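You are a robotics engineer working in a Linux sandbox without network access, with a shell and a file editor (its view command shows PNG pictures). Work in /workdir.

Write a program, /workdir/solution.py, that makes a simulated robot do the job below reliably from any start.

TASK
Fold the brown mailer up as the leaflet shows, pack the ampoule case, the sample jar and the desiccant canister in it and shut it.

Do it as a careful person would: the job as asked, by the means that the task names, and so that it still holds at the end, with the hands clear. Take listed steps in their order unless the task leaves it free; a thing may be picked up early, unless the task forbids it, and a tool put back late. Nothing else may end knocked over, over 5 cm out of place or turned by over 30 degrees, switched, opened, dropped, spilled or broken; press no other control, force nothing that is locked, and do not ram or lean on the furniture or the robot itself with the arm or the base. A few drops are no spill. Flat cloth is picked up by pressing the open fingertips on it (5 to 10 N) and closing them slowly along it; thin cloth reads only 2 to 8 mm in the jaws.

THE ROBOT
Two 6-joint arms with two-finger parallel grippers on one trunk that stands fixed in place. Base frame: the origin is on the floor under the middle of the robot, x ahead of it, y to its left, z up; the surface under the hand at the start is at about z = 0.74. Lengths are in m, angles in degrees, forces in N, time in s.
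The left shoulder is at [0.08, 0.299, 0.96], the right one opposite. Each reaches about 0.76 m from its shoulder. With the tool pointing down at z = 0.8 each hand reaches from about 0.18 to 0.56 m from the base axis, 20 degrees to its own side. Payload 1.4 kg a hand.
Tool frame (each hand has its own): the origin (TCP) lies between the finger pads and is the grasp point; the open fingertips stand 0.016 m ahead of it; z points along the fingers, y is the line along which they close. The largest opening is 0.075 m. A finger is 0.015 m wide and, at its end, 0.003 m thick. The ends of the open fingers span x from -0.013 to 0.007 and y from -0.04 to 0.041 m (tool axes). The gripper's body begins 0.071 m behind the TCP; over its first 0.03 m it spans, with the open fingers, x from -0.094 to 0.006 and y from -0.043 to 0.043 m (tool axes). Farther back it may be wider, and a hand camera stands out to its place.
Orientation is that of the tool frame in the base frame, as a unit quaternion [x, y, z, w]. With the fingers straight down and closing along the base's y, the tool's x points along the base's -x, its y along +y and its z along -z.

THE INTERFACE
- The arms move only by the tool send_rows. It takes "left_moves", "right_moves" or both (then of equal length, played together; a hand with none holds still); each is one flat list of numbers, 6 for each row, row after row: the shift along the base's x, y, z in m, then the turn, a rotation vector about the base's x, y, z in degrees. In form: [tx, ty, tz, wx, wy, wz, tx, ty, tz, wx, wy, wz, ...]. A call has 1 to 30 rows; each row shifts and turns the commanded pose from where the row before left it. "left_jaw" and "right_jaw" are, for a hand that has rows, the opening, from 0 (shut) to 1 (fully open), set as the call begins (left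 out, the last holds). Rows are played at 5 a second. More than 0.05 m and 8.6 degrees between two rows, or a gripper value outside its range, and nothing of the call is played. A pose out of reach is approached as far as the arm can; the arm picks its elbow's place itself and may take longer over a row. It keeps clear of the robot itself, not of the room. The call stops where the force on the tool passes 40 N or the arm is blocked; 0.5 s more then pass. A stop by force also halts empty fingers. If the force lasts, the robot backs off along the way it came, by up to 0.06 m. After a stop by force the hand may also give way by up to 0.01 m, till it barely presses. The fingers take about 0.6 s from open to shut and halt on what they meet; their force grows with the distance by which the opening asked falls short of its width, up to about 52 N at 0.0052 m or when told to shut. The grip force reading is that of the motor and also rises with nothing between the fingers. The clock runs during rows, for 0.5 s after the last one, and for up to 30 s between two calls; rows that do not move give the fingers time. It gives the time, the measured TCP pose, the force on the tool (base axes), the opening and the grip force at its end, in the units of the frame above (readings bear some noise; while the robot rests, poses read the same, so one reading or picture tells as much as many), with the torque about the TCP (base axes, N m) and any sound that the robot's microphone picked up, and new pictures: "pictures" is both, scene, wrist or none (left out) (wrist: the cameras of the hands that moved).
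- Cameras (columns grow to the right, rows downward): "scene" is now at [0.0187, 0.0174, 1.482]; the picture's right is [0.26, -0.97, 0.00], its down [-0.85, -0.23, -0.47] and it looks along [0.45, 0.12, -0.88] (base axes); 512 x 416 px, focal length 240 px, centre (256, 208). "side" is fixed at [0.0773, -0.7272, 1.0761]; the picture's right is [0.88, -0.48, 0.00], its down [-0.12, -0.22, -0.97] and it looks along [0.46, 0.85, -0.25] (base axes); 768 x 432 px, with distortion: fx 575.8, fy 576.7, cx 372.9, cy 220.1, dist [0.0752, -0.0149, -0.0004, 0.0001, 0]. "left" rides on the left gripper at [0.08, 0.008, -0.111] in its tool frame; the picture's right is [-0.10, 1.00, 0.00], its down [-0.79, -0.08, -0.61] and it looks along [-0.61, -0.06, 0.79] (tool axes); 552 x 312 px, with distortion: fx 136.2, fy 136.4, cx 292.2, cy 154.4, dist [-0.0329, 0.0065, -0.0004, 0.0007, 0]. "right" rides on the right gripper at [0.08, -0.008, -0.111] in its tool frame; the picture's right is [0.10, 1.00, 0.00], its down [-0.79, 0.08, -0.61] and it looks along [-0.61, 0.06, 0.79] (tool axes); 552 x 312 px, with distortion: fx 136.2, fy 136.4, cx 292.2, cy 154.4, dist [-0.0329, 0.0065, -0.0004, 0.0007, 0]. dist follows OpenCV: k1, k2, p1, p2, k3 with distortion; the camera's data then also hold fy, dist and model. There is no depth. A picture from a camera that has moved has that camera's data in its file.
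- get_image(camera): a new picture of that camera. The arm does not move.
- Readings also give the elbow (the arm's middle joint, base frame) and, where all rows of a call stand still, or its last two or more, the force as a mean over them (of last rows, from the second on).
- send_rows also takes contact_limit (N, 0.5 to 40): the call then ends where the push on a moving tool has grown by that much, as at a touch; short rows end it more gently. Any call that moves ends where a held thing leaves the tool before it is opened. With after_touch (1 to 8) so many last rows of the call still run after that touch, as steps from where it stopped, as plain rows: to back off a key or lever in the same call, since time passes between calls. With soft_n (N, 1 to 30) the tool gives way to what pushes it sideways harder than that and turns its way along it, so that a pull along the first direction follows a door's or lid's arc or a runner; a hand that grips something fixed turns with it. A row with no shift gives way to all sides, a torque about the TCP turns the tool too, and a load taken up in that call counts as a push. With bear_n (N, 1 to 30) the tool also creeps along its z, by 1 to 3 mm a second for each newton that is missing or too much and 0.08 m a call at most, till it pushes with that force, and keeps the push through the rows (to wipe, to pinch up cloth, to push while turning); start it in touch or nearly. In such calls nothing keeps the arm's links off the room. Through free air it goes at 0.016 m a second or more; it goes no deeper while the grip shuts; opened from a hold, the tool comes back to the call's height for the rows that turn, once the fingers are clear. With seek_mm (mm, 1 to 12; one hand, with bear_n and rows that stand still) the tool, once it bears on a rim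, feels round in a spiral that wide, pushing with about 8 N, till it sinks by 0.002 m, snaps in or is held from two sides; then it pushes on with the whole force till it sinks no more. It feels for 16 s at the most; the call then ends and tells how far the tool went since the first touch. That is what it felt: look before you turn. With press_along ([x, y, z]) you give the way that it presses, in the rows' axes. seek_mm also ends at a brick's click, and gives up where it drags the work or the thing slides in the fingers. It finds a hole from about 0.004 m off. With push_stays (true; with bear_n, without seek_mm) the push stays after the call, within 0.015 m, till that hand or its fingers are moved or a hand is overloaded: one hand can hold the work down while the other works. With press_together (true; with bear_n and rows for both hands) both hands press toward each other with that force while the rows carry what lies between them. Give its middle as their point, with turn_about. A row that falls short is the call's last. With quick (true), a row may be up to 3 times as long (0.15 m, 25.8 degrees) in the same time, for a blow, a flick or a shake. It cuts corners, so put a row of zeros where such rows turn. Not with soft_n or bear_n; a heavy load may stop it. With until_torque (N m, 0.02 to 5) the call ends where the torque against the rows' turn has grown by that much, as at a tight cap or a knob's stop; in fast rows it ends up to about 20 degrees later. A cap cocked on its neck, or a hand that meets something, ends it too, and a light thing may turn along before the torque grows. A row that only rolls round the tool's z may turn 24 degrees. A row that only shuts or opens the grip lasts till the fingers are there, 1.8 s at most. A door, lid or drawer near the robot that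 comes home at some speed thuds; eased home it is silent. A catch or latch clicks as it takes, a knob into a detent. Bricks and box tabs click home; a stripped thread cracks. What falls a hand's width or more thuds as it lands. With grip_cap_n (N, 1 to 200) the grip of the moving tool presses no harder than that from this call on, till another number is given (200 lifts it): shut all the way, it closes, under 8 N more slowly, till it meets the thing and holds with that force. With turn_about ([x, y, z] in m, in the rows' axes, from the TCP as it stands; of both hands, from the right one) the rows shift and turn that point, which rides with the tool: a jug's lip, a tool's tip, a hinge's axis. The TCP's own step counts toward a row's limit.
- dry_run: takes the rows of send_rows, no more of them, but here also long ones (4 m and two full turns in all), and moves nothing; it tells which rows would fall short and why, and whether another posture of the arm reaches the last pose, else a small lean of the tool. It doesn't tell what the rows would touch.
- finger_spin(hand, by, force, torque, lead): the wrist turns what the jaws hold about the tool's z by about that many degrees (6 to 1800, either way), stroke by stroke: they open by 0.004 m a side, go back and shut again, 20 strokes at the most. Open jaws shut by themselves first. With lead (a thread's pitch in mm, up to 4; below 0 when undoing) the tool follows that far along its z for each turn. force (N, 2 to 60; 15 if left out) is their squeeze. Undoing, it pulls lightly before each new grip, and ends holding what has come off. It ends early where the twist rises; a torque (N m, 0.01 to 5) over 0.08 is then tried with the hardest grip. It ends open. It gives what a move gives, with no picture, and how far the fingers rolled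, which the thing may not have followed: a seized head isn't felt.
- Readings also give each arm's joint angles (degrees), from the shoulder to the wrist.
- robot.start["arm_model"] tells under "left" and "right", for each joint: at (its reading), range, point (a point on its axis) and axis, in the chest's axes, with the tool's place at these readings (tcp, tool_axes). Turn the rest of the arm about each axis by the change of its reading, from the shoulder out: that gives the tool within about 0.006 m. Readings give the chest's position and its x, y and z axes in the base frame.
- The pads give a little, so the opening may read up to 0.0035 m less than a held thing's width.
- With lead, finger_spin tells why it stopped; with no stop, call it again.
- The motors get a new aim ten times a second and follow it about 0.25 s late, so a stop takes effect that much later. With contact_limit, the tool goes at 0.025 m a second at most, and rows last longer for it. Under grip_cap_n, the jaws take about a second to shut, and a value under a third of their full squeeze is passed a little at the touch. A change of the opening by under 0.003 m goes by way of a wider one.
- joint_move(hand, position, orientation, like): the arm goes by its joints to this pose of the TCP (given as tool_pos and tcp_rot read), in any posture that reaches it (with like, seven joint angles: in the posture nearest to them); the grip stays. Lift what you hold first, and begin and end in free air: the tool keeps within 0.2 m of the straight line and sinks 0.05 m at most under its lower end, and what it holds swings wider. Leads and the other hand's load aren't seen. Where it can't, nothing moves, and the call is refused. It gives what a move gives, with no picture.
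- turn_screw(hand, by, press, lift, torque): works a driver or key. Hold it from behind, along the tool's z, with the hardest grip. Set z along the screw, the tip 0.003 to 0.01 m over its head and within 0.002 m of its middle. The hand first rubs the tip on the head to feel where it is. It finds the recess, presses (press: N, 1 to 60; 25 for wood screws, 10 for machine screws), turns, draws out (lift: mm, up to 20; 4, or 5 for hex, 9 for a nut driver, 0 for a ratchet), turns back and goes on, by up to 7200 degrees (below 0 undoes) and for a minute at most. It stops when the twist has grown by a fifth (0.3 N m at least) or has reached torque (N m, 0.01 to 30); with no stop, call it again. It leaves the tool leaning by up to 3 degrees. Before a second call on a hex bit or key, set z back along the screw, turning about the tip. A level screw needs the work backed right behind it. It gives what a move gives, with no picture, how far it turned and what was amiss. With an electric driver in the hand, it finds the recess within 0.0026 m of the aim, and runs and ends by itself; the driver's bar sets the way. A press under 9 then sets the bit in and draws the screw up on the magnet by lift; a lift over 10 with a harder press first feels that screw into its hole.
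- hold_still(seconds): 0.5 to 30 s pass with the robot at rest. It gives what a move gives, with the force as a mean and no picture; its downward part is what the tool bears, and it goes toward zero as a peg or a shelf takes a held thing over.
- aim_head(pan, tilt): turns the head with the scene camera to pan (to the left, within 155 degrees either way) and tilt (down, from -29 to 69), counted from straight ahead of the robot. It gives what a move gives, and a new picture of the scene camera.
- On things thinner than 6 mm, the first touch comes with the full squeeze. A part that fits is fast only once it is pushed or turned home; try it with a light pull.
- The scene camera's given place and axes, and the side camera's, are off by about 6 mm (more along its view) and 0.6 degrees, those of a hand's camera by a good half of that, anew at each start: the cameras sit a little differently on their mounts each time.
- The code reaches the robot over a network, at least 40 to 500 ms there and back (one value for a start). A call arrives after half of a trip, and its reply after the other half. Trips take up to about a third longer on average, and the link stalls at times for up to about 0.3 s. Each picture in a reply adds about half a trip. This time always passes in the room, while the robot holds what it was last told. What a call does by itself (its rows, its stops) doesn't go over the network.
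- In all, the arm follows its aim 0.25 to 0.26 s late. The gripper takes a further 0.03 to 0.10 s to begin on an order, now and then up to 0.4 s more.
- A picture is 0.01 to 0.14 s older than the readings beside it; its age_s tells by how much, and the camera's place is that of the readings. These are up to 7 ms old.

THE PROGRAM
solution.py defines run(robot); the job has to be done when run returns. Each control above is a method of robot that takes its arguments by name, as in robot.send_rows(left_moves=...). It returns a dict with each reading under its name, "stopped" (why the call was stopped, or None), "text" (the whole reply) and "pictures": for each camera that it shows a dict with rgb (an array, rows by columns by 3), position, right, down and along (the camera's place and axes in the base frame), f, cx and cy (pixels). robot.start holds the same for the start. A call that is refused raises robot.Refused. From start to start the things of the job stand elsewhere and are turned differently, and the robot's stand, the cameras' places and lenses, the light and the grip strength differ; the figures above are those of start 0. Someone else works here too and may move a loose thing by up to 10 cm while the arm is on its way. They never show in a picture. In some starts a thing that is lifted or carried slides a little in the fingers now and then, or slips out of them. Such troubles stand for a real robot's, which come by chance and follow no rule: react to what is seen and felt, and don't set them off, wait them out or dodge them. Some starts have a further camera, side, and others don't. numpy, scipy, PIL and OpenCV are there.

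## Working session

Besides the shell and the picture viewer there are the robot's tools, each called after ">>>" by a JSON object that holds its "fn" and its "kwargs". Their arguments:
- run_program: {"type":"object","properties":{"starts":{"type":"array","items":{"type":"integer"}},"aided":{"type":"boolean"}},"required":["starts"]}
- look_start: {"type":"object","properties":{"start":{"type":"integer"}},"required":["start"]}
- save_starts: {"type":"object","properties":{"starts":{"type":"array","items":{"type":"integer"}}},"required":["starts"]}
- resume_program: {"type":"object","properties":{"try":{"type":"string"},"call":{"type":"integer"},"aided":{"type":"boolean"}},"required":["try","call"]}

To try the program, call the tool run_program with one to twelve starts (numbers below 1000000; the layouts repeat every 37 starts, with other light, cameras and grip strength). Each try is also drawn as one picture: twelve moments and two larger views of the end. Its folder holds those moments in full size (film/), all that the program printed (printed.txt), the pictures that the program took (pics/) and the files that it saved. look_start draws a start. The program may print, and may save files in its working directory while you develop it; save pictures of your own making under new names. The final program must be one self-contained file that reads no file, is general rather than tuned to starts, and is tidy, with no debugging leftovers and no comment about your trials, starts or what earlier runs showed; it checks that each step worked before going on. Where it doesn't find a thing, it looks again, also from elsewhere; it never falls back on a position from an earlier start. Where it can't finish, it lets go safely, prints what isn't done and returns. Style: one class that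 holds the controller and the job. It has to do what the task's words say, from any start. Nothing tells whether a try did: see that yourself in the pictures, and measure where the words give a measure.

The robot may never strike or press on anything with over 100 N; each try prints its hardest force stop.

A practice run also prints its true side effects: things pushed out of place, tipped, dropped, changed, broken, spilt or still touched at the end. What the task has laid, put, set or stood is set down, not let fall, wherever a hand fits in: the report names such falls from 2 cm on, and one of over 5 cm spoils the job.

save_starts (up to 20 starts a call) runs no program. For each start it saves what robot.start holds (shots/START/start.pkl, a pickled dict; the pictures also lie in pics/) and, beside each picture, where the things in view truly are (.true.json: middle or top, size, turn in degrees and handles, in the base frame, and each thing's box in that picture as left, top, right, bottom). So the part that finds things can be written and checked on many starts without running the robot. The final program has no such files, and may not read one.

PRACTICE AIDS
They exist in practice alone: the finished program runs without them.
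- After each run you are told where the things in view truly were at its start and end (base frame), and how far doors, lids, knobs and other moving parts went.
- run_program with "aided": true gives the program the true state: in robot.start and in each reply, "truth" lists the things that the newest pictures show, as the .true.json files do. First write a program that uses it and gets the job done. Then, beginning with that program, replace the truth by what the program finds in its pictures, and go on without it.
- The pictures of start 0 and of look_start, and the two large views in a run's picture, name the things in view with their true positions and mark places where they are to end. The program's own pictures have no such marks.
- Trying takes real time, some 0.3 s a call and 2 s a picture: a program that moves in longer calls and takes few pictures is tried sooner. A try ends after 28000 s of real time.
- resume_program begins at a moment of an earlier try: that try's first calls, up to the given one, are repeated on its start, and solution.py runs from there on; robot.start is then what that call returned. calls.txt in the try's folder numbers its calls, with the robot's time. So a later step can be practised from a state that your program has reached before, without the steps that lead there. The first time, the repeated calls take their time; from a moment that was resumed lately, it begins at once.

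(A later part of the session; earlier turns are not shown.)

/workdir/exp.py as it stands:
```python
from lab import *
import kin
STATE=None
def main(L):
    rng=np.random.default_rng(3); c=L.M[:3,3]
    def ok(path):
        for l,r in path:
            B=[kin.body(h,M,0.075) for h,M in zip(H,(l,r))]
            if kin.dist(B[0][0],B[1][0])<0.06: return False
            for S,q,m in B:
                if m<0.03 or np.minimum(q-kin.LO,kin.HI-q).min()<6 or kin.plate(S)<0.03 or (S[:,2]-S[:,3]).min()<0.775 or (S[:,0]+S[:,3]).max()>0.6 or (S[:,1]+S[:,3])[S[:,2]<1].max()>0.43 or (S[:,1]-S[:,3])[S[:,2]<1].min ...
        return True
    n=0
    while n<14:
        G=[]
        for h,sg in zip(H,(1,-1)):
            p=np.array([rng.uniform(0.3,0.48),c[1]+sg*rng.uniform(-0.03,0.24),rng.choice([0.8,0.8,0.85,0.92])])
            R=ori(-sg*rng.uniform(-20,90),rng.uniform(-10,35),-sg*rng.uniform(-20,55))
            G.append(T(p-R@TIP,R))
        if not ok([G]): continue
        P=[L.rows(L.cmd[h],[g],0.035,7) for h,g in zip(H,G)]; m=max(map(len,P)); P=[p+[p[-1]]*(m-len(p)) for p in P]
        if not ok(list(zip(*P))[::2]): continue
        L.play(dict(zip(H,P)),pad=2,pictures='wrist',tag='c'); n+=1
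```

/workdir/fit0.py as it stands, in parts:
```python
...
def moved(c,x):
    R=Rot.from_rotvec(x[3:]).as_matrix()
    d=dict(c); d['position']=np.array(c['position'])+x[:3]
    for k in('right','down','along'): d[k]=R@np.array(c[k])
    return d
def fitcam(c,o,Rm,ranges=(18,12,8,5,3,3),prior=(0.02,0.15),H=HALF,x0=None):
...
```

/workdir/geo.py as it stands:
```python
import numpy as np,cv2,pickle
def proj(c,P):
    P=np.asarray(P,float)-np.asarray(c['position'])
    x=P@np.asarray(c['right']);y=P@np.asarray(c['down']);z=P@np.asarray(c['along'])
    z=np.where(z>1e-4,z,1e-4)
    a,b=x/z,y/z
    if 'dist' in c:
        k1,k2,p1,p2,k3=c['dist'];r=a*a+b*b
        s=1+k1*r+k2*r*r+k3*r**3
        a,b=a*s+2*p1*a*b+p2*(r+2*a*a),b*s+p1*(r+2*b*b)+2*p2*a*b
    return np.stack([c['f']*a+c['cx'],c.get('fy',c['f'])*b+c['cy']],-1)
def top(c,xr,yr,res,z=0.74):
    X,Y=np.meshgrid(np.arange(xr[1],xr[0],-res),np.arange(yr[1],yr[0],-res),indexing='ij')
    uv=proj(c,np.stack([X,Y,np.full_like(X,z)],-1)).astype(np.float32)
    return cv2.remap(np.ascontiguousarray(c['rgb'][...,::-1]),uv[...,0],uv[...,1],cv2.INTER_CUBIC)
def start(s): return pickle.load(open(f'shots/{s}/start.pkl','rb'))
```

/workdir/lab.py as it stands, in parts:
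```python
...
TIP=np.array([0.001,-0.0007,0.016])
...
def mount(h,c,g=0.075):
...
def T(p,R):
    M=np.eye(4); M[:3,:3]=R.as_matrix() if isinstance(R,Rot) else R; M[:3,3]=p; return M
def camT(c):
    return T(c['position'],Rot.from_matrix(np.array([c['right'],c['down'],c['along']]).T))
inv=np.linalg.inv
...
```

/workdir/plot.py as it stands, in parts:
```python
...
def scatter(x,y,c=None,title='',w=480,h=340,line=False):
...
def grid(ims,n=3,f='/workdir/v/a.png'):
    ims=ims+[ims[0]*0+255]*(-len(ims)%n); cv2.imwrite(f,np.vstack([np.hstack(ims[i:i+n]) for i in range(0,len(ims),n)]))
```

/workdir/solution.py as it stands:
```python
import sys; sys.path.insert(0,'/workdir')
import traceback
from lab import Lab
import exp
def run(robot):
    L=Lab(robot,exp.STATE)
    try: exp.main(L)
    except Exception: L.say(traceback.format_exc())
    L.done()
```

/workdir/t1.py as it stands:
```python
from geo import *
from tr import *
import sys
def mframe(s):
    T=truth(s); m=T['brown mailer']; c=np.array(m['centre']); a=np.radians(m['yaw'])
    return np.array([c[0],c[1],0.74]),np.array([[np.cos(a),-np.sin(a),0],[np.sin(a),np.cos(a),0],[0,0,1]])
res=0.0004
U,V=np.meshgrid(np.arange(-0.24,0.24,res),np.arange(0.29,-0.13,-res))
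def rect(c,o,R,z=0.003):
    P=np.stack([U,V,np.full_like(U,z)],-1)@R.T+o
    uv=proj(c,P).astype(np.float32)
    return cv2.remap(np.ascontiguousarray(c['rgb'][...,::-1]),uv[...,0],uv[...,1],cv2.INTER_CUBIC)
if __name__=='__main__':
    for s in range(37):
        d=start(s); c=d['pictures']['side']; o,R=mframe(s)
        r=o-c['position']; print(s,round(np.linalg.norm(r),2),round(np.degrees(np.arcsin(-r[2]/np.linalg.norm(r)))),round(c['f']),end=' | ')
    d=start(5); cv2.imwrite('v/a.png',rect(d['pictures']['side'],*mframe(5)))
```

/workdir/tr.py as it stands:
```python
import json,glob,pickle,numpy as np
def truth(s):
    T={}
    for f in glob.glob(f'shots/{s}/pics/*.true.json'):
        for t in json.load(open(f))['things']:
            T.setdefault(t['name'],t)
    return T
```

>>> {"fn": "run_program", "kwargs": {"starts": [8,36,21], "aided": true}}

```text
start 8: the program ran to its end; ended at 46 s after 14 calls; force stops 0; side effects: none; picture: runs/014_start8/film.png
truly, at the start (base frame, m): brown mailer middle [0.404, 0.01, 0.741], turned -84.0 degrees; ampoule case middle [0.386, -0.299, 0.749], turned 162.0 degrees; brown mailer inside top [0.408, 0.01, 0.743], turned -84.0 degrees; sample jar middle [0.398, 0.397, 0.752], turned 176.0 degrees; desiccant canister middle [0.517, 0.222, 0.748], turned 168.0 degrees; brown mailer front wall middle [0.321, 0.001, 0.741], turned to 0.0 degrees (shut 90.0, open 0.0); brown mailer right front ear middle [0.334, -0.112, 0.741], turned to -0.0 degrees (shut 90.0, open 0.0); brown mailer right outer wall middle [0.416, -0.112, 0.741], turned to -0.0 degrees (shut 90.0, open 0.0); brown mailer left front ear middle [0.311, 0.115, 0.741], turned to -0.0 degrees (shut 90.0, open 0.0);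 brown mailer right wall top middle [0.419, -0.144, 0.741], turned to 0.0 degrees (shut 90.0, open 0.0); brown mailer left inner wall middle [0.385, 0.195, 0.741], turned to 0.0 degrees (shut 90.0, open 0.0); brown mailer left wall top middle [0.388, 0.164, 0.741], turned to 0.0 degrees (shut 90.0, open 0.0); brown mailer left outer wall middle [0.391, 0.132, 0.741], turned to -0.0 degrees (shut 90.0, open 0.0); brown mailer right inner wall middle [0.422, -0.176, 0.741], turned to 0.0 degrees (shut 90.0, open 0.0); brown mailer back wall middle [0.486, 0.018, 0.741], turned to -0.0 degrees (shut 90.0, open 0.0); brown mailer right back ear middle [0.496, -0.095, 0.741], turned to 0.0 degrees (shut 90.0, open 0.0)
truly, at the end (base frame, m): brown mailer middle [0.404, 0.01, 0.741], turned -84.0 degrees; ampoule case middle [0.386, -0.299, 0.749], turned 162.0 degrees; brown mailer inside top [0.408, 0.01, 0.743], turned -84.0 degrees; sample jar middle [0.398, 0.397, 0.752], turned 176.0 degrees; desiccant canister middle [0.517, 0.222, 0.748], turned 168.0 degrees; brown mailer left wall top middle [0.388, 0.164, 0.741], turned to 0.0 degrees (shut 90.0, open 0.0); brown mailer left back ear middle [0.473, 0.131, 0.741], turned to 0.0 degrees (shut 90.0, open 0.0); brown mailer left outer wall middle [0.391, 0.132, 0.741], turned to -0.0 degrees (shut 90.0, open 0.0); brown mailer left inner wall middle [0.385, 0.195, 0.741], turned to 0.0 degrees (shut 90.0, open 0.0); brown mailer right inner wall middle [0.422, -0.176, 0.741], turned to 0.0 degrees (shut 90.0, open 0.0); brown mailer right front ear middle [0.334, -0.112, 0.741], turned to -0.0 degrees (shut 90.0, open 0.0); brown mailer right wall top middle [0.419, -0.144, 0.741], turned to 0.0 degrees (shut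 90.0, open 0.0); brown mailer right outer wall middle [0.416, -0.112, 0.741], turned to -0.0 degrees (shut 90.0, open 0.0); brown mailer left lid wing middle [0.558, 0.129, 0.741], turned to 0.0 degrees (shut 90.0, open 0.0); brown mailer left front ear middle [0.311, 0.115, 0.741], turned to -0.0 degrees (shut 90.0, open 0.0); brown mailer back wall middle [0.486, 0.018, 0.741], turned to -0.0 degrees (shut 90.0, open 0.0)
truly, parts that move: brown mailer front wall turns from 90 (shut) to 0 (open) degrees: 0 at the start, 0 to 0 on the way, 0 at the end; brown mailer right front ear turns from 90 (shut) to 0 (open) degrees: -0 at the start, -0 to -0 on the way, -0 at the end; brown mailer right outer wall turns from 90 (shut) to 0 (open) degrees: -0 at the start, -0 to -0 on the way, -0 at the end; brown mailer left front ear turns from 90 (shut) to 0 (open) degrees: -0 at the start, -0 to -0 on the way, -0 at the end; brown mailer right wall top turns from 90 (shut) to 0 (open) degrees: 0 at the start, 0 to 0 on the way, 0 at the end; brown mailer left inner wall turns from 90 (shut) to 0 (open) degrees: 0 at the start, 0 to 0 on the way, 0 at the end; brown mailer left wall top turns from 90 (shut) to 0 (open) degrees: 0 at the start, 0 to 0 on the way, 0 at the end; brown mailer left outer wall turns from 90 (shut) to 0 (open) degrees: -0 at the start, -0 to -0 on the way, -0 at the end

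start 36: the program ran to its end; ended at 43 s after 14 calls; force stops 0; side effects: none; picture: runs/014_start36/film.png
truly, at the start (base frame, m): brown mailer middle [0.416, 0.098, 0.741], turned -179.0 degrees; ampoule case middle [0.468, -0.249, 0.749], turned -117.0 degrees; brown mailer inside top [0.416, 0.094, 0.743], turned -179.0 degrees; sample jar middle [0.409, 0.336, 0.752], turned 157.0 degrees; desiccant canister middle [0.53, 0.244, 0.748], turned 15.0 degrees; brown mailer right lid wing middle [0.314, -0.068, 0.741], turned to 0.0 degrees (shut 90.0, open 0.0); brown mailer lid middle [0.417, -0.067, 0.741], turned to -0.0 degrees (shut 90.0, open 0.0); brown mailer tuck flap middle [0.418, -0.144, 0.741], turned to -0.0 degrees (shut 90.0, open 0.0); brown mailer right back ear middle [0.303, 0.015, 0.741], turned to 0.0 degrees (shut 90.0, open 0.0); brown mailer back wall middle [0.416, 0.015, 0.741], turned to -0.0 degrees (shut 90.0, open 0.0); brown mailer right front ear middle [0.301, 0.178, 0.741], turned to -0.0 degrees (shut 90.0, open 0.0); brown mailer right outer wall middle [0.293, 0.097, 0.741], turned to -0.0 degrees (shut 90.0, open 0.0); brown mailer right wall top middle [0.261, 0.096, 0.741], turned to -0.0 degrees (shut 90.0, open 0.0); brown mailer right inner wall middle [0.229, 0.096, 0.741], turned to -0.0 degrees (shut 90.0, open 0.0); brown mailer left lid wing middle [0.52, -0.066, 0.741], turned to 0.0 degrees (shut 90.0, open 0.0); brown mailer front wall middle [0.415, 0.18, 0.741], turned to 0.0 degrees (shut 90.0, open 0.0)
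truly, at the end (base frame, m): brown mailer middle [0.416, 0.098, 0.741], turned -179.0 degrees; ampoule case middle [0.468, -0.249, 0.749], turned -117.0 degrees; brown mailer inside top [0.416, 0.094, 0.743], turned -179.0 degrees; sample jar middle [0.409, 0.336, 0.752], turned 157.0 degrees; desiccant canister middle [0.53, 0.244, 0.748], turned 15.0 degrees; brown mailer front wall middle [0.415, 0.18, 0.741], turned to 0.0 degrees (shut 90.0, open 0.0); brown mailer right front ear middle [0.301, 0.178, 0.741], turned to -0.0 degrees (shut 90.0, open 0.0); brown mailer right back ear middle [0.303, 0.015, 0.741], turned to 0.0 degrees (shut 90.0, open 0.0); brown mailer right lid wing middle [0.314, -0.068, 0.741], turned to 0.0 degrees (shut 90.0, open 0.0); brown mailer back wall middle [0.416, 0.015, 0.741], turned to -0.0 degrees (shut 90.0, open 0.0); brown mailer lid middle [0.417, -0.067, 0.741], turned to -0.0 degrees (shut 90.0, open 0.0); brown mailer right outer wall middle [0.293, 0.097, 0.741], turned to -0.0 degrees (shut 90.0, open 0.0); brown mailer right wall top middle [0.261, 0.096, 0.741], turned to -0.0 degrees (shut 90.0, open 0.0); brown mailer left front ear middle [0.528, 0.18, 0.741], turned to -0.0 degrees (shut 90.0, open 0.0); brown mailer tuck flap middle [0.418, -0.144, 0.741], turned to -0.0 degrees (shut 90.0, open 0.0); brown mailer right inner wall middle [0.229, 0.096, 0.741], turned to -0.0 degrees (shut 90.0, open 0.0)
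truly, parts that move: brown mailer right lid wing turns from 90 (shut) to 0 (open) degrees: 0 at the start, 0 to 0 on the way, 0 at the end; brown mailer lid turns from 90 (shut) to 0 (open) degrees: -0 at the start, -0 to -0 on the way, -0 at the end; brown mailer tuck flap turns from 90 (shut) to 0 (open) degrees: -0 at the start, -0 to -0 on the way, -0 at the end; brown mailer right back ear turns from 90 (shut) to 0 (open) degrees: 0 at the start, 0 to 0 on the way, 0 at the end; brown mailer back wall turns from 90 (shut) to 0 (open) degrees: -0 at the start, -0 to -0 on the way, -0 at the end; brown mailer right front ear turns from 90 (shut) to 0 (open) degrees: -0 at the start, -0 to -0 on the way, -0 at the end; brown mailer right outer wall turns from 90 (shut) to 0 (open) degrees: -0 at the start, -0 to -0 on the way, -0 at the end; brown mailer right wall top turns from 90 (shut) to 0 (open) degrees: -0 at the start, -0 to -0 on the way, -0 at the end

start 21: the program ran to its end; ended at 46 s after 14 calls; force stops 0; side effects: none; picture: runs/014_start21/film.png
truly, at the start (base frame, m): brown mailer middle [0.446, -0.065, 0.741], turned -1.0 degrees; ampoule case middle [0.42, -0.268, 0.749], turned 160.0 degrees; brown mailer inside top [0.446, -0.061, 0.743], turned -1.0 degrees; sample jar middle [0.44, 0.257, 0.752], turned 96.0 degrees; desiccant canister middle [0.299, 0.229, 0.748], turned 94.0 degrees; brown mailer left front ear middle [0.332, -0.146, 0.741], turned to -0.0 degrees (shut 90.0, open 0.0); brown mailer front wall middle [0.445, -0.148, 0.741], turned to 0.0 degrees (shut 90.0, open 0.0); brown mailer left outer wall middle [0.324, -0.064, 0.741], turned to -0.0 degrees (shut 90.0, open 0.0); brown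 mailer left lid wing middle [0.345, 0.101, 0.741], turned to 0.0 degrees (shut 90.0, open 0.0); brown mailer left wall top middle [0.291, -0.064, 0.741], turned to -0.0 degrees (shut 90.0, open 0.0); brown mailer left inner wall middle [0.26, -0.063, 0.741], turned to -0.0 degrees (shut 90.0, open 0.0); brown mailer left back ear middle [0.334, 0.017, 0.741], turned to 0.0 degrees (shut 90.0, open 0.0); brown mailer tuck flap middle [0.449, 0.177, 0.741], turned to -0.0 degrees (shut 90.0, open 0.0); brown mailer lid middle [0.448, 0.099, 0.741], turned to -0.0 degrees (shut 90.0, open 0.0); brown mailer right front ear middle [0.559, -0.148, 0.741], turned to -0.0 degrees (shut 90.0, open 0.0); brown mailer back wall middle [0.447, 0.018, 0.741], turned to -0.0 degrees (shut 90.0, open 0.0)
truly, at the end (base frame, m): brown mailer middle [0.446, -0.065, 0.741], turned -1.0 degrees; ampoule case middle [0.42, -0.268, 0.749], turned 160.0 degrees; brown mailer inside top [0.446, -0.061, 0.743], turned -1.0 degrees; sample jar middle [0.44, 0.257, 0.752], turned 96.0 degrees; desiccant canister middle [0.299, 0.229, 0.748], turned 94.0 degrees; brown mailer left lid wing middle [0.345, 0.101, 0.741], turned to 0.0 degrees (shut 90.0, open 0.0); brown mailer lid middle [0.448, 0.099, 0.741], turned to -0.0 degrees (shut 90.0, open 0.0); brown mailer left back ear middle [0.334, 0.017, 0.741], turned to 0.0 degrees (shut 90.0, open 0.0); brown mailer tuck flap middle [0.449, 0.177, 0.741], turned to -0.0 degrees (shut 90.0, open 0.0); brown mailer back wall middle [0.447, 0.018, 0.741], turned to -0.0 degrees (shut 90.0, open 0.0); brown mailer left front ear middle [0.332, -0.146, 0.741], turned to -0.0 degrees (shut 90.0, open 0.0); brown mailer left outer wall middle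 [0.324, -0.064, 0.741], turned to -0.0 degrees (shut 90.0, open 0.0); brown mailer left wall top middle [0.291, -0.064, 0.741], turned to -0.0 degrees (shut 90.0, open 0.0); brown mailer right lid wing middle [0.551, 0.098, 0.741], turned to 0.0 degrees (shut 90.0, open 0.0); brown mailer front wall middle [0.445, -0.148, 0.741], turned to 0.0 degrees (shut 90.0, open 0.0); brown mailer left inner wall middle [0.26, -0.063, 0.741], turned to -0.0 degrees (shut 90.0, open 0.0)
truly, parts that move: brown mailer left front ear turns from 90 (shut) to 0 (open) degrees: -0 at the start, -0 to -0 on the way, -0 at the end; brown mailer front wall turns from 90 (shut) to 0 (open) degrees: 0 at the start, 0 to 0 on the way, 0 at the end; brown mailer left outer wall turns from 90 (shut) to 0 (open) degrees: -0 at the start, -0 to -0 on the way, -0 at the end; brown mailer left lid wing turns from 90 (shut) to 0 (open) degrees: 0 at the start, 0 to 0 on the way, 0 at the end; brown mailer left wall top turns from 90 (shut) to 0 (open) degrees: -0 at the start, -0 to -0 on the way, -0 at the end; brown mailer left inner wall turns from 90 (shut) to 0 (open) degrees: -0 at the start, -0 to -0 on the way, -0 at the end; brown mailer left back ear turns from 90 (shut) to 0 (open) degrees: 0 at the start, 0 to 0 on the way, 0 at the end; brown mailer tuck flap turns from 90 (shut) to 0 (open) degrees: -0 at the start, -0 to -0 on the way, -0 at the end
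```

```bash
cd /workdir && ls -la --time-style=full-iso runs/01[456]*/out.txt runs/01[456]*/solution.py; tail -n 2 runs/01[456]*/out.txt
```

```text
-rw-r--r-- 1 agent agent 2980 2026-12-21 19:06:50.399422463 +0000 runs/014_start21/out.txt
-rw-r--r-- 1 agent agent  219 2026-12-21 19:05:42.881866245 +0000 runs/014_start21/solution.py
-rw-r--r-- 1 agent agent 2981 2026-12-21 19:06:48.255422389 +0000 runs/014_start36/out.txt
-rw-r--r-- 1 agent agent  219 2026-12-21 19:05:42.730702143 +0000 runs/014_start36/solution.py
-rw-r--r-- 1 agent agent 2934 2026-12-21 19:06:53.291422562 +0000 runs/014_start8/out.txt
-rw-r--r-- 1 agent agent  219 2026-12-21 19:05:43.690235407 +0000 runs/014_start8/solution.py
==> runs/014_start21/out.txt <==
14 c L tip [-87.1 180.3 111. ] lag [-0.8  0.7  1. ] F [-2.3  2.3 -0.4] g75.1 M[0.446, -0.065, 0.741] -1/0
14 c R tip [-108.1 -111.3  180.6] lag [3.4 3.9 0.5] F [2.4 0.9 0.3] g74.8 M[0.446, -0.065, 0.741] -1/0

==> runs/014_start36/out.txt <==
14 c L tip [  50.  -180.9  110.9] lag [0.2 1.2 0.9] F [ 3.1 -1.7 -0.5] g75.1 M[0.416, 0.098, 0.741] -179/0
14 c R tip [ 82.7 104.1 177.2] lag [-2.8 -7.7 -2.8] F [-2.  -1.8 -0.1] g74.8 M[0.416, 0.098, 0.741] -179/0

==> runs/014_start8/out.txt <==
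14 c L tip [-144.5   55.2  106.7] lag [ 3.8 -1.  -3.3] F [ 1.1  0.7 -0.8] g74.7 M[0.404, 0.01, 0.741] -84/0
14 c R tip [177.3 -67.7 106.7] lag [ 1.3  0.7 -3.1] F [ 1.   3.1 -1.1] g75.1 M[0.404, 0.01, 0.741] -84/0
```

```bash
cd /workdir
cat > id2.py <<'EOF'
import glob,pickle,numpy as np,kin
from lab import *
from geo import start
from t1 import mframe
out={}
for st in(8,36,21):
    lg=pickle.load(open(f'runs/014_start{st}/log.pkl','rb')); o,Rm=mframe(st)
    for h in H:
        ms=[mount(h,e[3]['pictures'][h]) for e in lg[::2]]
        X=np.array([np.r_[m['position']*1e3,Rot.from_matrix(camT(m)[:3,:3]@camT(ms[0])[:3,:3].T).as_rotvec(degrees=True)] for m in ms]); print(st,h,np.median(X,0).round(2).tolist(),X.std(0).round(2).tolist())
        mt=T(np.median(X,0)[:3]/1e3,Rot.from_rotvec(np.median(X,0)[3:],degrees=True).as_matrix()@camT(ms[0])[:3,:3])
        D=[]
        for n,kw,cmd,r in lg:
            M=T(r[h+'_tool_pos'],Rot.from_quat(r[h+'_tcp_rot'])); C=M@mt
            c=dict(r['pictures'][h]); c.update(position=C[:3,3],right=C[:3,0],down=C[:3,1],along=C[:3,2])
            x,k,m,_=fitcam(c,o,Rm); Ct=camT(moved(c,x)); Mt=Ct@inv(mt)
            D.append(dict(M=M,Mt=Mt,Ct=Ct,mt=mt,cmd=cmd[h],n=k,res=m,q=np.array(r[h+'_joint angles'])[[0,1,3,4,5,6]],F=r[h+'_force'],Tq=r[h+'_wrist_torque']))
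            q=kin.ik(h,M)[0]
            if st==36: print(k,round(m,2),q.round(0),(kin.ik(h,Mt)[0]-q),((Mt-M)@np.r_[TIP,1])[:3]*1e3,kin.ik(h,cmd[h])[0]-q)
        out[st,h]=D
pickle.dump(out,open('cal.pkl','wb'))
EOF
time python id2.py
```

```text
8 left [81.26, 10.95, -115.07, 0.0, 0.04, -0.33] [0.81, 0.99, 0.84, 0.46, 0.34, 0.18]
8 right [73.71, -6.83, -104.9, 0.21, -0.21, -0.08] [0.21, 0.33, 0.31, 0.09, 0.13, 0.13]
36 left [75.84, 10.32, -108.96, -0.04, -0.06, -0.13] [0.15, 0.28, 0.17, 0.07, 0.07, 0.1]
284 0.2 [ 11.  40.  96.  56.  53. -34.] [-0.7 -1.9  3.1 -4.  -1.3  0.8] [ 2.6 -0.8 -0.5] [-0.2  1.1 -0.2 -0.5 -0.5 -0.1]
195 0.16 [  9.  31. 101.  23.  57.  11.] [-0.8 -2.9  4.2 -4.  -1.2  1.3] [-3.5  2.9  6.6] [ 0.5 -1.1  0.8 -0.9  0.5  0.7]
176 0.3 [ 23.  25. 115.  40.  96. -25.] [-0.4 -2.6  2.4 -2.3 -0.8  1.3] [ 0.1 -1.3  3.8] [ 0.2 -0.6  0.8 -0.8  0.5 -0.1]
225 0.15 [ -7.  20. 121.  37.  85.  -4.] [-1.2 -2.   2.4 -3.1 -1.8  0.3] [2.8 0.2 0.8] [-0.3 -0.7  0.4 -0.2 -0.9  0.3]
202 0.13 [-22.  25.  96.  56.  43. -11.] [-1.7 -2.6  2.9 -2.1 -1.6 -0.3] [-3.7  5.5  6. ] [-0.3  0.7 -1.1  1.3 -0.8 -0.7]
214 0.15 [  7.  12. 131.  23.  82. -58.] [-1.2 -2.4  2.4 -2.7 -1.8  0.6] [1.  0.  3.7] [ 0.1 -0.5  0.1 -0.   0.5 -0.6]
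224 0.17 [ 26.  24. 119.   8.  71. -48.] [-0.4 -2.5  3.7 -4.  -0.8  1.5] [-3.   0.7  5.7] [-0.   0.9 -1.  -0.2 -0.7 -0. ]
340 0.21 [ -8.  24. 107.  51.  56. -34.] [-1.4 -2.   2.4 -2.7 -1.5  0. ] [1.5 3.5 2.6] [-0.2  0.4 -0.7  0.6 -0.8  0.3]
238 0.19 [ -3.  42.  81.  54.  47. -29.] [-1.2 -2.8  4.7 -4.5 -1.6  0.8] [-0.8  4.2  2.9] [ 0.3  1.3 -1.4  1.  -0.7  0.3]
262 0.26 [-13.  22. 100.  71.  52. -13.] [-1.2 -1.5  1.2 -1.9 -1.1 -0.1] [3.9 4.1 2.2] [-0.8 -0.3  0.3  0.8  0.5 -0.7]
300 0.22 [ 12.  26. 111.  30.  62. -72.] [-0.9 -2.2  3.  -3.5 -1.4  1.2] [0.3 1.3 4.8] [-0.4  1.3 -0.3  0.  -0.  -1.3]
175 0.11 [ -4.  14. 124.  12.  70.  18.] [-1.1 -3.2  3.2 -2.4 -1.6  0.7] [-4.8  1.5  9.2] [-0.5 -0.4 -0.   0.   0.   0. ]
262 0.13 [ -0.   6. 147.  -0.  43.  18.] [-1.3 -2.4  1.9 -1.6 -1.6  0.2] [-1.8  2.9  7.5] [ 0.1 -0.4  0.3 -0.1 -0.9 -0.3]
184 0.14 [  9.  11. 119.  39. 101.  11.] [-1.  -2.4  2.6 -3.1 -1.9  0.8] [ 1.1 -1.3  0.6] [-0.1  0.3 -0.1  0.   0.3  0.1]
36 right [78.19, -8.86, -111.54, 0.23, -0.23, 0.06] [0.19, 0.25, 0.19, 0.09, 0.1, 0.05]
266 0.2 [28. 25. 89. 68. 61.  5.] [-0.7  3.2 -4.3  4.4  0.9 -3.3] [ 5.7 -6.9 -1.4] [-0.4  1.1 -0.2  0.2 -0.6 -0.6]
280 0.16 [ 17.  32.  98.  54.  46. -29.] [-0.1  3.  -4.4  4.5  0.8 -2.7] [ 5.  -2.7 -1.5] [-0.4  0.9  0.2 -0.2 -0.8 -0.9]
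256 0.22 [ 31.  26. 114.   8.  88. -12.] [-0.9  2.6 -3.3  3.5  0.1 -2.9] [ 5.4 -8.  -7.9] [ 0.4  0.7  0.3 -0.8  0.4  0.5]
223 0.25 [ 46.  53.  65.  71.  84. -37.] [-1.   2.5 -4.1  4.   1.3 -3.2] [ 9.  -9.7  0.2] [ 0.4  1.2 -1.3  0.9 -0.2 -0.4]
280 0.19 [ 31.  -9. 145.  -6.  68.  54.] [-1.5  3.4 -2.1  2.2 -0.2 -3.3] [  8.   -6.9 -13.7] [ 0.3 -0.5  0.7 -1.3  0.4  0.4]
294 0.18 [ 40.  15. 135.  -7. 105. -12.] [-1.5  2.5 -2.4  2.3 -0.3 -3.6] [ 7.4 -9.  -7.4] [ 0.   0.6  0.5 -0.7  0.2 -0.7]
292 0.18 [31. 17. 94. 65. 82.  6.] [-0.7  2.9 -3.2  3.   0.8 -3.2] [ 5.2 -7.1 -2. ] [-0.4  0.5  0.1 -0.1 -0.4  0.1]
290 0.19 [ 31.  23. 104.  35.  69.  -6.] [-0.8  2.6 -3.2  3.8  0.5 -3.1] [ 4.2 -8.  -5.3] [-0.   0.7  0.8 -1.  -0.7 -0.3]
174 0.19 [ 46.  59.  56.  67.  59. -26.] [-1.1  4.  -7.1  6.6  1.4 -3.5] [  9.6 -11.   -2.8] [-0.   0.8 -0.5  0.9 -0.6 -1. ]
146 0.19 [ 55.  44.  83.  34.  72. -24.] [-1.5  2.9 -4.3  5.9  0.6 -4.2] [ 10.4 -14.3  -6.9] [ 0.1 -1.1  0.6 -0.4  0.  -0.1]
230 0.21 [37. 43. 89. 45. 66. -4.] [-0.8  2.9 -4.6  5.2  1.1 -3.3] [ 5.8 -9.  -2.8] [-0.2 -0.7 -0.1  0.7 -0.5  0.4]
270 0.2 [ 17.  18. 124.  18.  57.  38.] [-0.1  3.1 -3.6  3.7  0.7 -2.6] [ 3.5 -2.8 -7.6] [-0.3 -0.7  0.5 -0.8 -0.5  0.7]
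153 0.17 [40. 54. 67. 25. 83. 24.] [-0.4  2.4 -3.8  4.4  1.  -2.8] [  2.7 -10.2  -9.9] [ 0.3  1.5 -1.2  0.5  0.2 -0.4]
304 0.22 [ 48.  13. 103.  40. 101.  39.] [-1.6  2.1 -1.6  2.1  0.2 -3.8] [  7.3 -12.6  -7.8] [-0.5 -1.8  1.6  0.1 -0.1 -0.2]
21 left [88.4, 7.23, -113.39, -0.01, -0.06, -0.09] [0.69, 1.03, 1.73, 0.45, 0.32, 0.39]
21 right [78.46, -9.25, -111.56, 0.23, 0.03, -0.41] [0.29, 0.46, 0.53, 0.1, 0.13, 0.23]
real	0m19.489s
user	0m19.350s
sys	0m0.318s
```

```bash
cd /workdir && cat > id3.py <<'EOF'
import pickle,numpy as np,kin
from lab import *
np.set_printoptions(precision=2,suppress=True,linewidth=220)
cal=pickle.load(open('cal.pkl','rb'))
def se3(x): return T(x[:3]/1e3,Rot.from_rotvec(x[3:],degrees=True))
def grav(h,q):
    M,P,A=kin.fk(h,q); W=P[4]
    C=[(P[1]+P[2])/2,(P[2]+P[3])/2,P[3],W,W+0.08*M[:3,2]]; m=[1.0,0.9,0.4,0.4,0.8]; first=[1,2,3,4,5]
    return np.array([sum(A[j]@np.cross(c-P[j],[0,0,-9.81*mm]) for c,mm,f in zip(C,m,first) if j<=f) for j in range(6)])
SPEC=dict(off=(6,3),sag=(6,2),play=(6,1),base=(6,5),tool=(6,5),scale=(6,2),fr=(6,0.5),sin=(12,1))
def fit(h,D,use,show=False):
    Q=[kin.ik(h,d['M'])[0] for d in D]; G=[grav(h,q) for q in Q]; FR=[kin.ik(h,d['cmd'])[0]-q for d,q in zip(D,Q)]
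    def un(x):
        p={k:np.zeros(v[0]) for k,v in SPEC.items()}; i=0
        for k in use: p[k]=x[i:i+SPEC[k][0]]; i+=SPEC[k][0]
        return p
    def res(x):
        p=un(x); o=[]; b=np.array([0.06,0.3*kin.SG[h],0.92]); B=T(b,np.eye(3))@se3(p['base'])@T(-b,np.eye(3))
        for d,q,g,fr in zip(D,Q,G,FR):
            qq=q+p['off']+p['sag']*g/[1,5,5,1,1,1]+p['play']*np.tanh(g/0.1)+p['scale']*(q-[0,25,110,30,90,0])/57+p['fr']*fr+p['sin'][:6]*np.sin(np.radians(q))+p['sin'][6:]*np.cos(np.radians(q))
            M=B@kin.fk(h,qq)[0]@se3(p['tool'])
            o.append(np.r_[((M-d['Mt'])@np.r_[TIP,1])[:3]*1e3,Rot.from_matrix(M[:3,:3]@d['Mt'][:3,:3].T).as_rotvec(degrees=True)*3])
        return np.array(o)
    sg=np.concatenate([[SPEC[k][1]]*SPEC[k][0] for k in use])
    x=least_squares(lambda x:np.r_[res(x).ravel(),x/sg*0.7],np.zeros(len(sg)),loss='soft_l1',f_scale=1.5,max_nfev=12).x; r=res(x)
    if show: print({k:v.round(2).tolist() for k,v in un(x).items() if k in use})
    return 1.48*np.median(abs(r[:,:3])),1.48*np.median(abs(r[:,3:]))/3
if __name__=='__main__':
  for use in(['off'],['off','tool'],['off','base'],['off','tool','base'],['off','sag','tool'],['off','scale','tool'],['off','fr','tool'],['off','play','tool']):
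    print(use,np.array([fit(k[1],D,use) for k,D in cal.items()]).T.round(2).tolist())
  for k,D in cal.items(): print(k,end=''); fit(k[1],D,['off','tool','base'],True)
EOF
time python id3.py
```

```text
['off'] [[1.22, 1.34, 1.83, 2.62, 1.34, 1.03], [0.21, 0.27, 0.21, 0.33, 0.3, 0.18]]
['off', 'tool'] [[1.25, 0.8, 1.95, 2.42, 1.05, 0.88], [0.23, 0.29, 0.2, 0.29, 0.29, 0.18]]
['off', 'base'] [[1.12, 1.03, 1.12, 0.7, 0.94, 0.91], [0.2, 0.23, 0.19, 0.23, 0.22, 0.19]]
['off', 'tool', 'base'] [[0.76, 0.75, 1.0, 0.65, 0.81, 0.79], [0.2, 0.24, 0.15, 0.24, 0.19, 0.17]]
['off', 'sag', 'tool'] [[0.63, 1.03, 1.57, 1.8, 0.84, 0.51], [0.15, 0.26, 0.21, 0.37, 0.21, 0.13]]
['off', 'scale', 'tool'] [[0.77, 0.99, 1.06, 1.26, 0.59, 0.65], [0.16, 0.22, 0.23, 0.36, 0.19, 0.17]]
['off', 'fr', 'tool'] [[1.21, 0.86, 1.37, 2.32, 0.78, 0.6], [0.23, 0.25, 0.22, 0.23, 0.21, 0.18]]
['off', 'play', 'tool'] [[0.95, 0.95, 1.78, 2.69, 1.04, 0.88], [0.24, 0.22, 0.18, 0.27, 0.24, 0.15]]
(8, 'left'){'off': [-0.23, 0.26, 1.09, -1.66, -1.76, 0.91], 'base': [-0.4, -1.34, 2.04, 0.67, -0.76, 0.65], 'tool': [1.11, -0.69, -2.61, -0.13, 0.08, -2.01]}
(8, 'right'){'off': [0.07, 0.71, 0.82, -0.61, -0.12, 0.54], 'base': [5.81, 0.98, -0.21, -0.29, -1.15, 0.19], 'tool': [2.73, 1.22, -3.09, 0.18, -0.18, 0.57]}
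(36, 'left'){'off': [-0.13, 1.01, 0.22, -2.62, -1.61, 0.41], 'base': [-7.58, 2.45, -1.15, 0.04, -1.24, 0.36], 'tool': [0.76, -0.44, -2.91, -0.29, -0.17, -0.79]}
(36, 'right'){'off': [0.11, 1.26, 0.48, 2.68, 0.59, -0.66], 'base': [18.06, 0.5, -3.47, 0.64, -1.24, 0.32], 'tool': [0.02, -0.72, -0.96, 0.19, -0.23, -1.29]}
(21, 'left'){'off': [0.22, 0.24, 1.17, -0.51, 1.56, -0.21], 'base': [7.66, 0.06, -0.57, -0.01, -0.75, -0.62], 'tool': [0.64, 0.64, -1.8, -0.01, -0.06, 0.1]}
(21, 'right'){'off': [-0.18, 0.06, 0.82, -1.39, -1.09, 0.98], 'base': [-1.2, 1.43, -1.69, -0.01, -0.58, -0.5], 'tool': [0.11, 1.7, -2.5, 0.3, 0.0, 1.43]}
real	1m23.785s
user	1m23.869s
sys	0m0.096s
```

```bash
cd /workdir
python - <<'EOF'
import numpy as np,pickle,kin
from geo import start
from lab import *
np.set_printoptions(precision=3,suppress=True,linewidth=220)
C=np.array([np.r_[start(s)['chest position'],np.ravel(start(s)['chest axes'])] for s in range(37)]); print(C.min(0),C.max(0))
d=start(3); print([k for k in d]); print({k:v for k,v in d['pictures']['scene'].items() if k!='rgb'}); print({k:v for k,v in d['pictures']['left'].items() if k!='rgb'})
E=[]
for s in range(37):
    d=start(s)
    for h in H:
        q=np.array(d[h+'_joint angles'])[[0,1,3,4,5,6]]; E.append(np.r_[(kin.fk(h,q)[0][:3,3]-d[h+'_tool_pos'])*1e3,d[h+'_tool_pos'],q])
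E=np.array(E); print(E.min(0),E.max(0))
# friction vs direction of last motion
R=[]
for st in(8,36,21):
    lg=pickle.load(open(f'runs/014_start{st}/log.pkl','rb'))
    for h in H:
        r_=[]
        for n,kw,cmd,r in lg:
            m=np.reshape(kw[h+'_moves'],(-1,6)); m=m[abs(m).sum(1)>1e-6][-1]; M=cmd[h]
            Mp=T(M[:3,3]-m[:3],Rot.from_rotvec(-m[3:],degrees=True).as_matrix()@M[:3,:3]); q=kin.ik(h,M)[0]
            r_.append(np.r_[q-kin.ik(h,Mp)[0],q-kin.ik(h,T(r[h+'_tool_pos'],Rot.from_quat(r[h+'_tcp_rot'])))[0]])
        R.append(r_)
from plot import *
R=np.array(R); c=np.repeat(np.arange(6),14); R=R.reshape(-1,12)
grid([scatter(R[:,j],R[:,6+j],c,str(j+1)) for j in range(6)])
EOF
```

```text
[-0.   -0.    0.96  1.   -0.    0.   -0.    1.    0.    0.    0.    1.  ] [0.   0.   0.96 1.   0.   0.   0.   1.   0.   0.   0.   1.  ]
['stopped', 'text', 'time', 'left_tool_pos', 'left_tcp_rot', 'left_force', 'left_wrist_torque', 'left_finger_gap', 'left_finger_force', 'left_joint angles', 'left_elbow', 'right_tool_pos', 'right_tcp_rot', 'right_force', 'right_wrist_torque', 'right_finger_gap', 'right_finger_force', 'right_joint angles', 'right_elbow', 'chest position', 'chest axes', 'head pan, tilt', 'pictures', 'arm_model']
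{'position': array([ 0.025, -0.001,  1.486]), 'right': array([-0.02, -1.  ,  0.  ]), 'down': array([-0.857,  0.017, -0.516]), 'along': array([ 0.516, -0.01 , -0.857]), 'f': 251.4, 'cx': 256.0, 'cy': 208.0, 'age_s': 0.027}
{'position': array([0.219, 0.158, 1.127]), 'right': array([0.101, 0.995, 0.003]), 'down': array([ 0.781, -0.081,  0.619]), 'along': array([ 0.616, -0.06 , -0.785]), 'f': 136.2, 'cx': 292.2, 'cy': 154.4, 'fy': 136.4, 'dist': array([-0.033,  0.006, -0.   ,  0.001,  0.   ]), 'model': 'radial', 'age_s': 0.036}
[ -0.535  -0.603  -0.626   0.255  -0.184   0.951 -19.1    -4.9    69.4    68.6    89.3   -18.9  ] [  0.456   0.416   0.346   0.375   0.413   1.023  51.8    32.1   110.9    85.     90.7    51.5  ]
```

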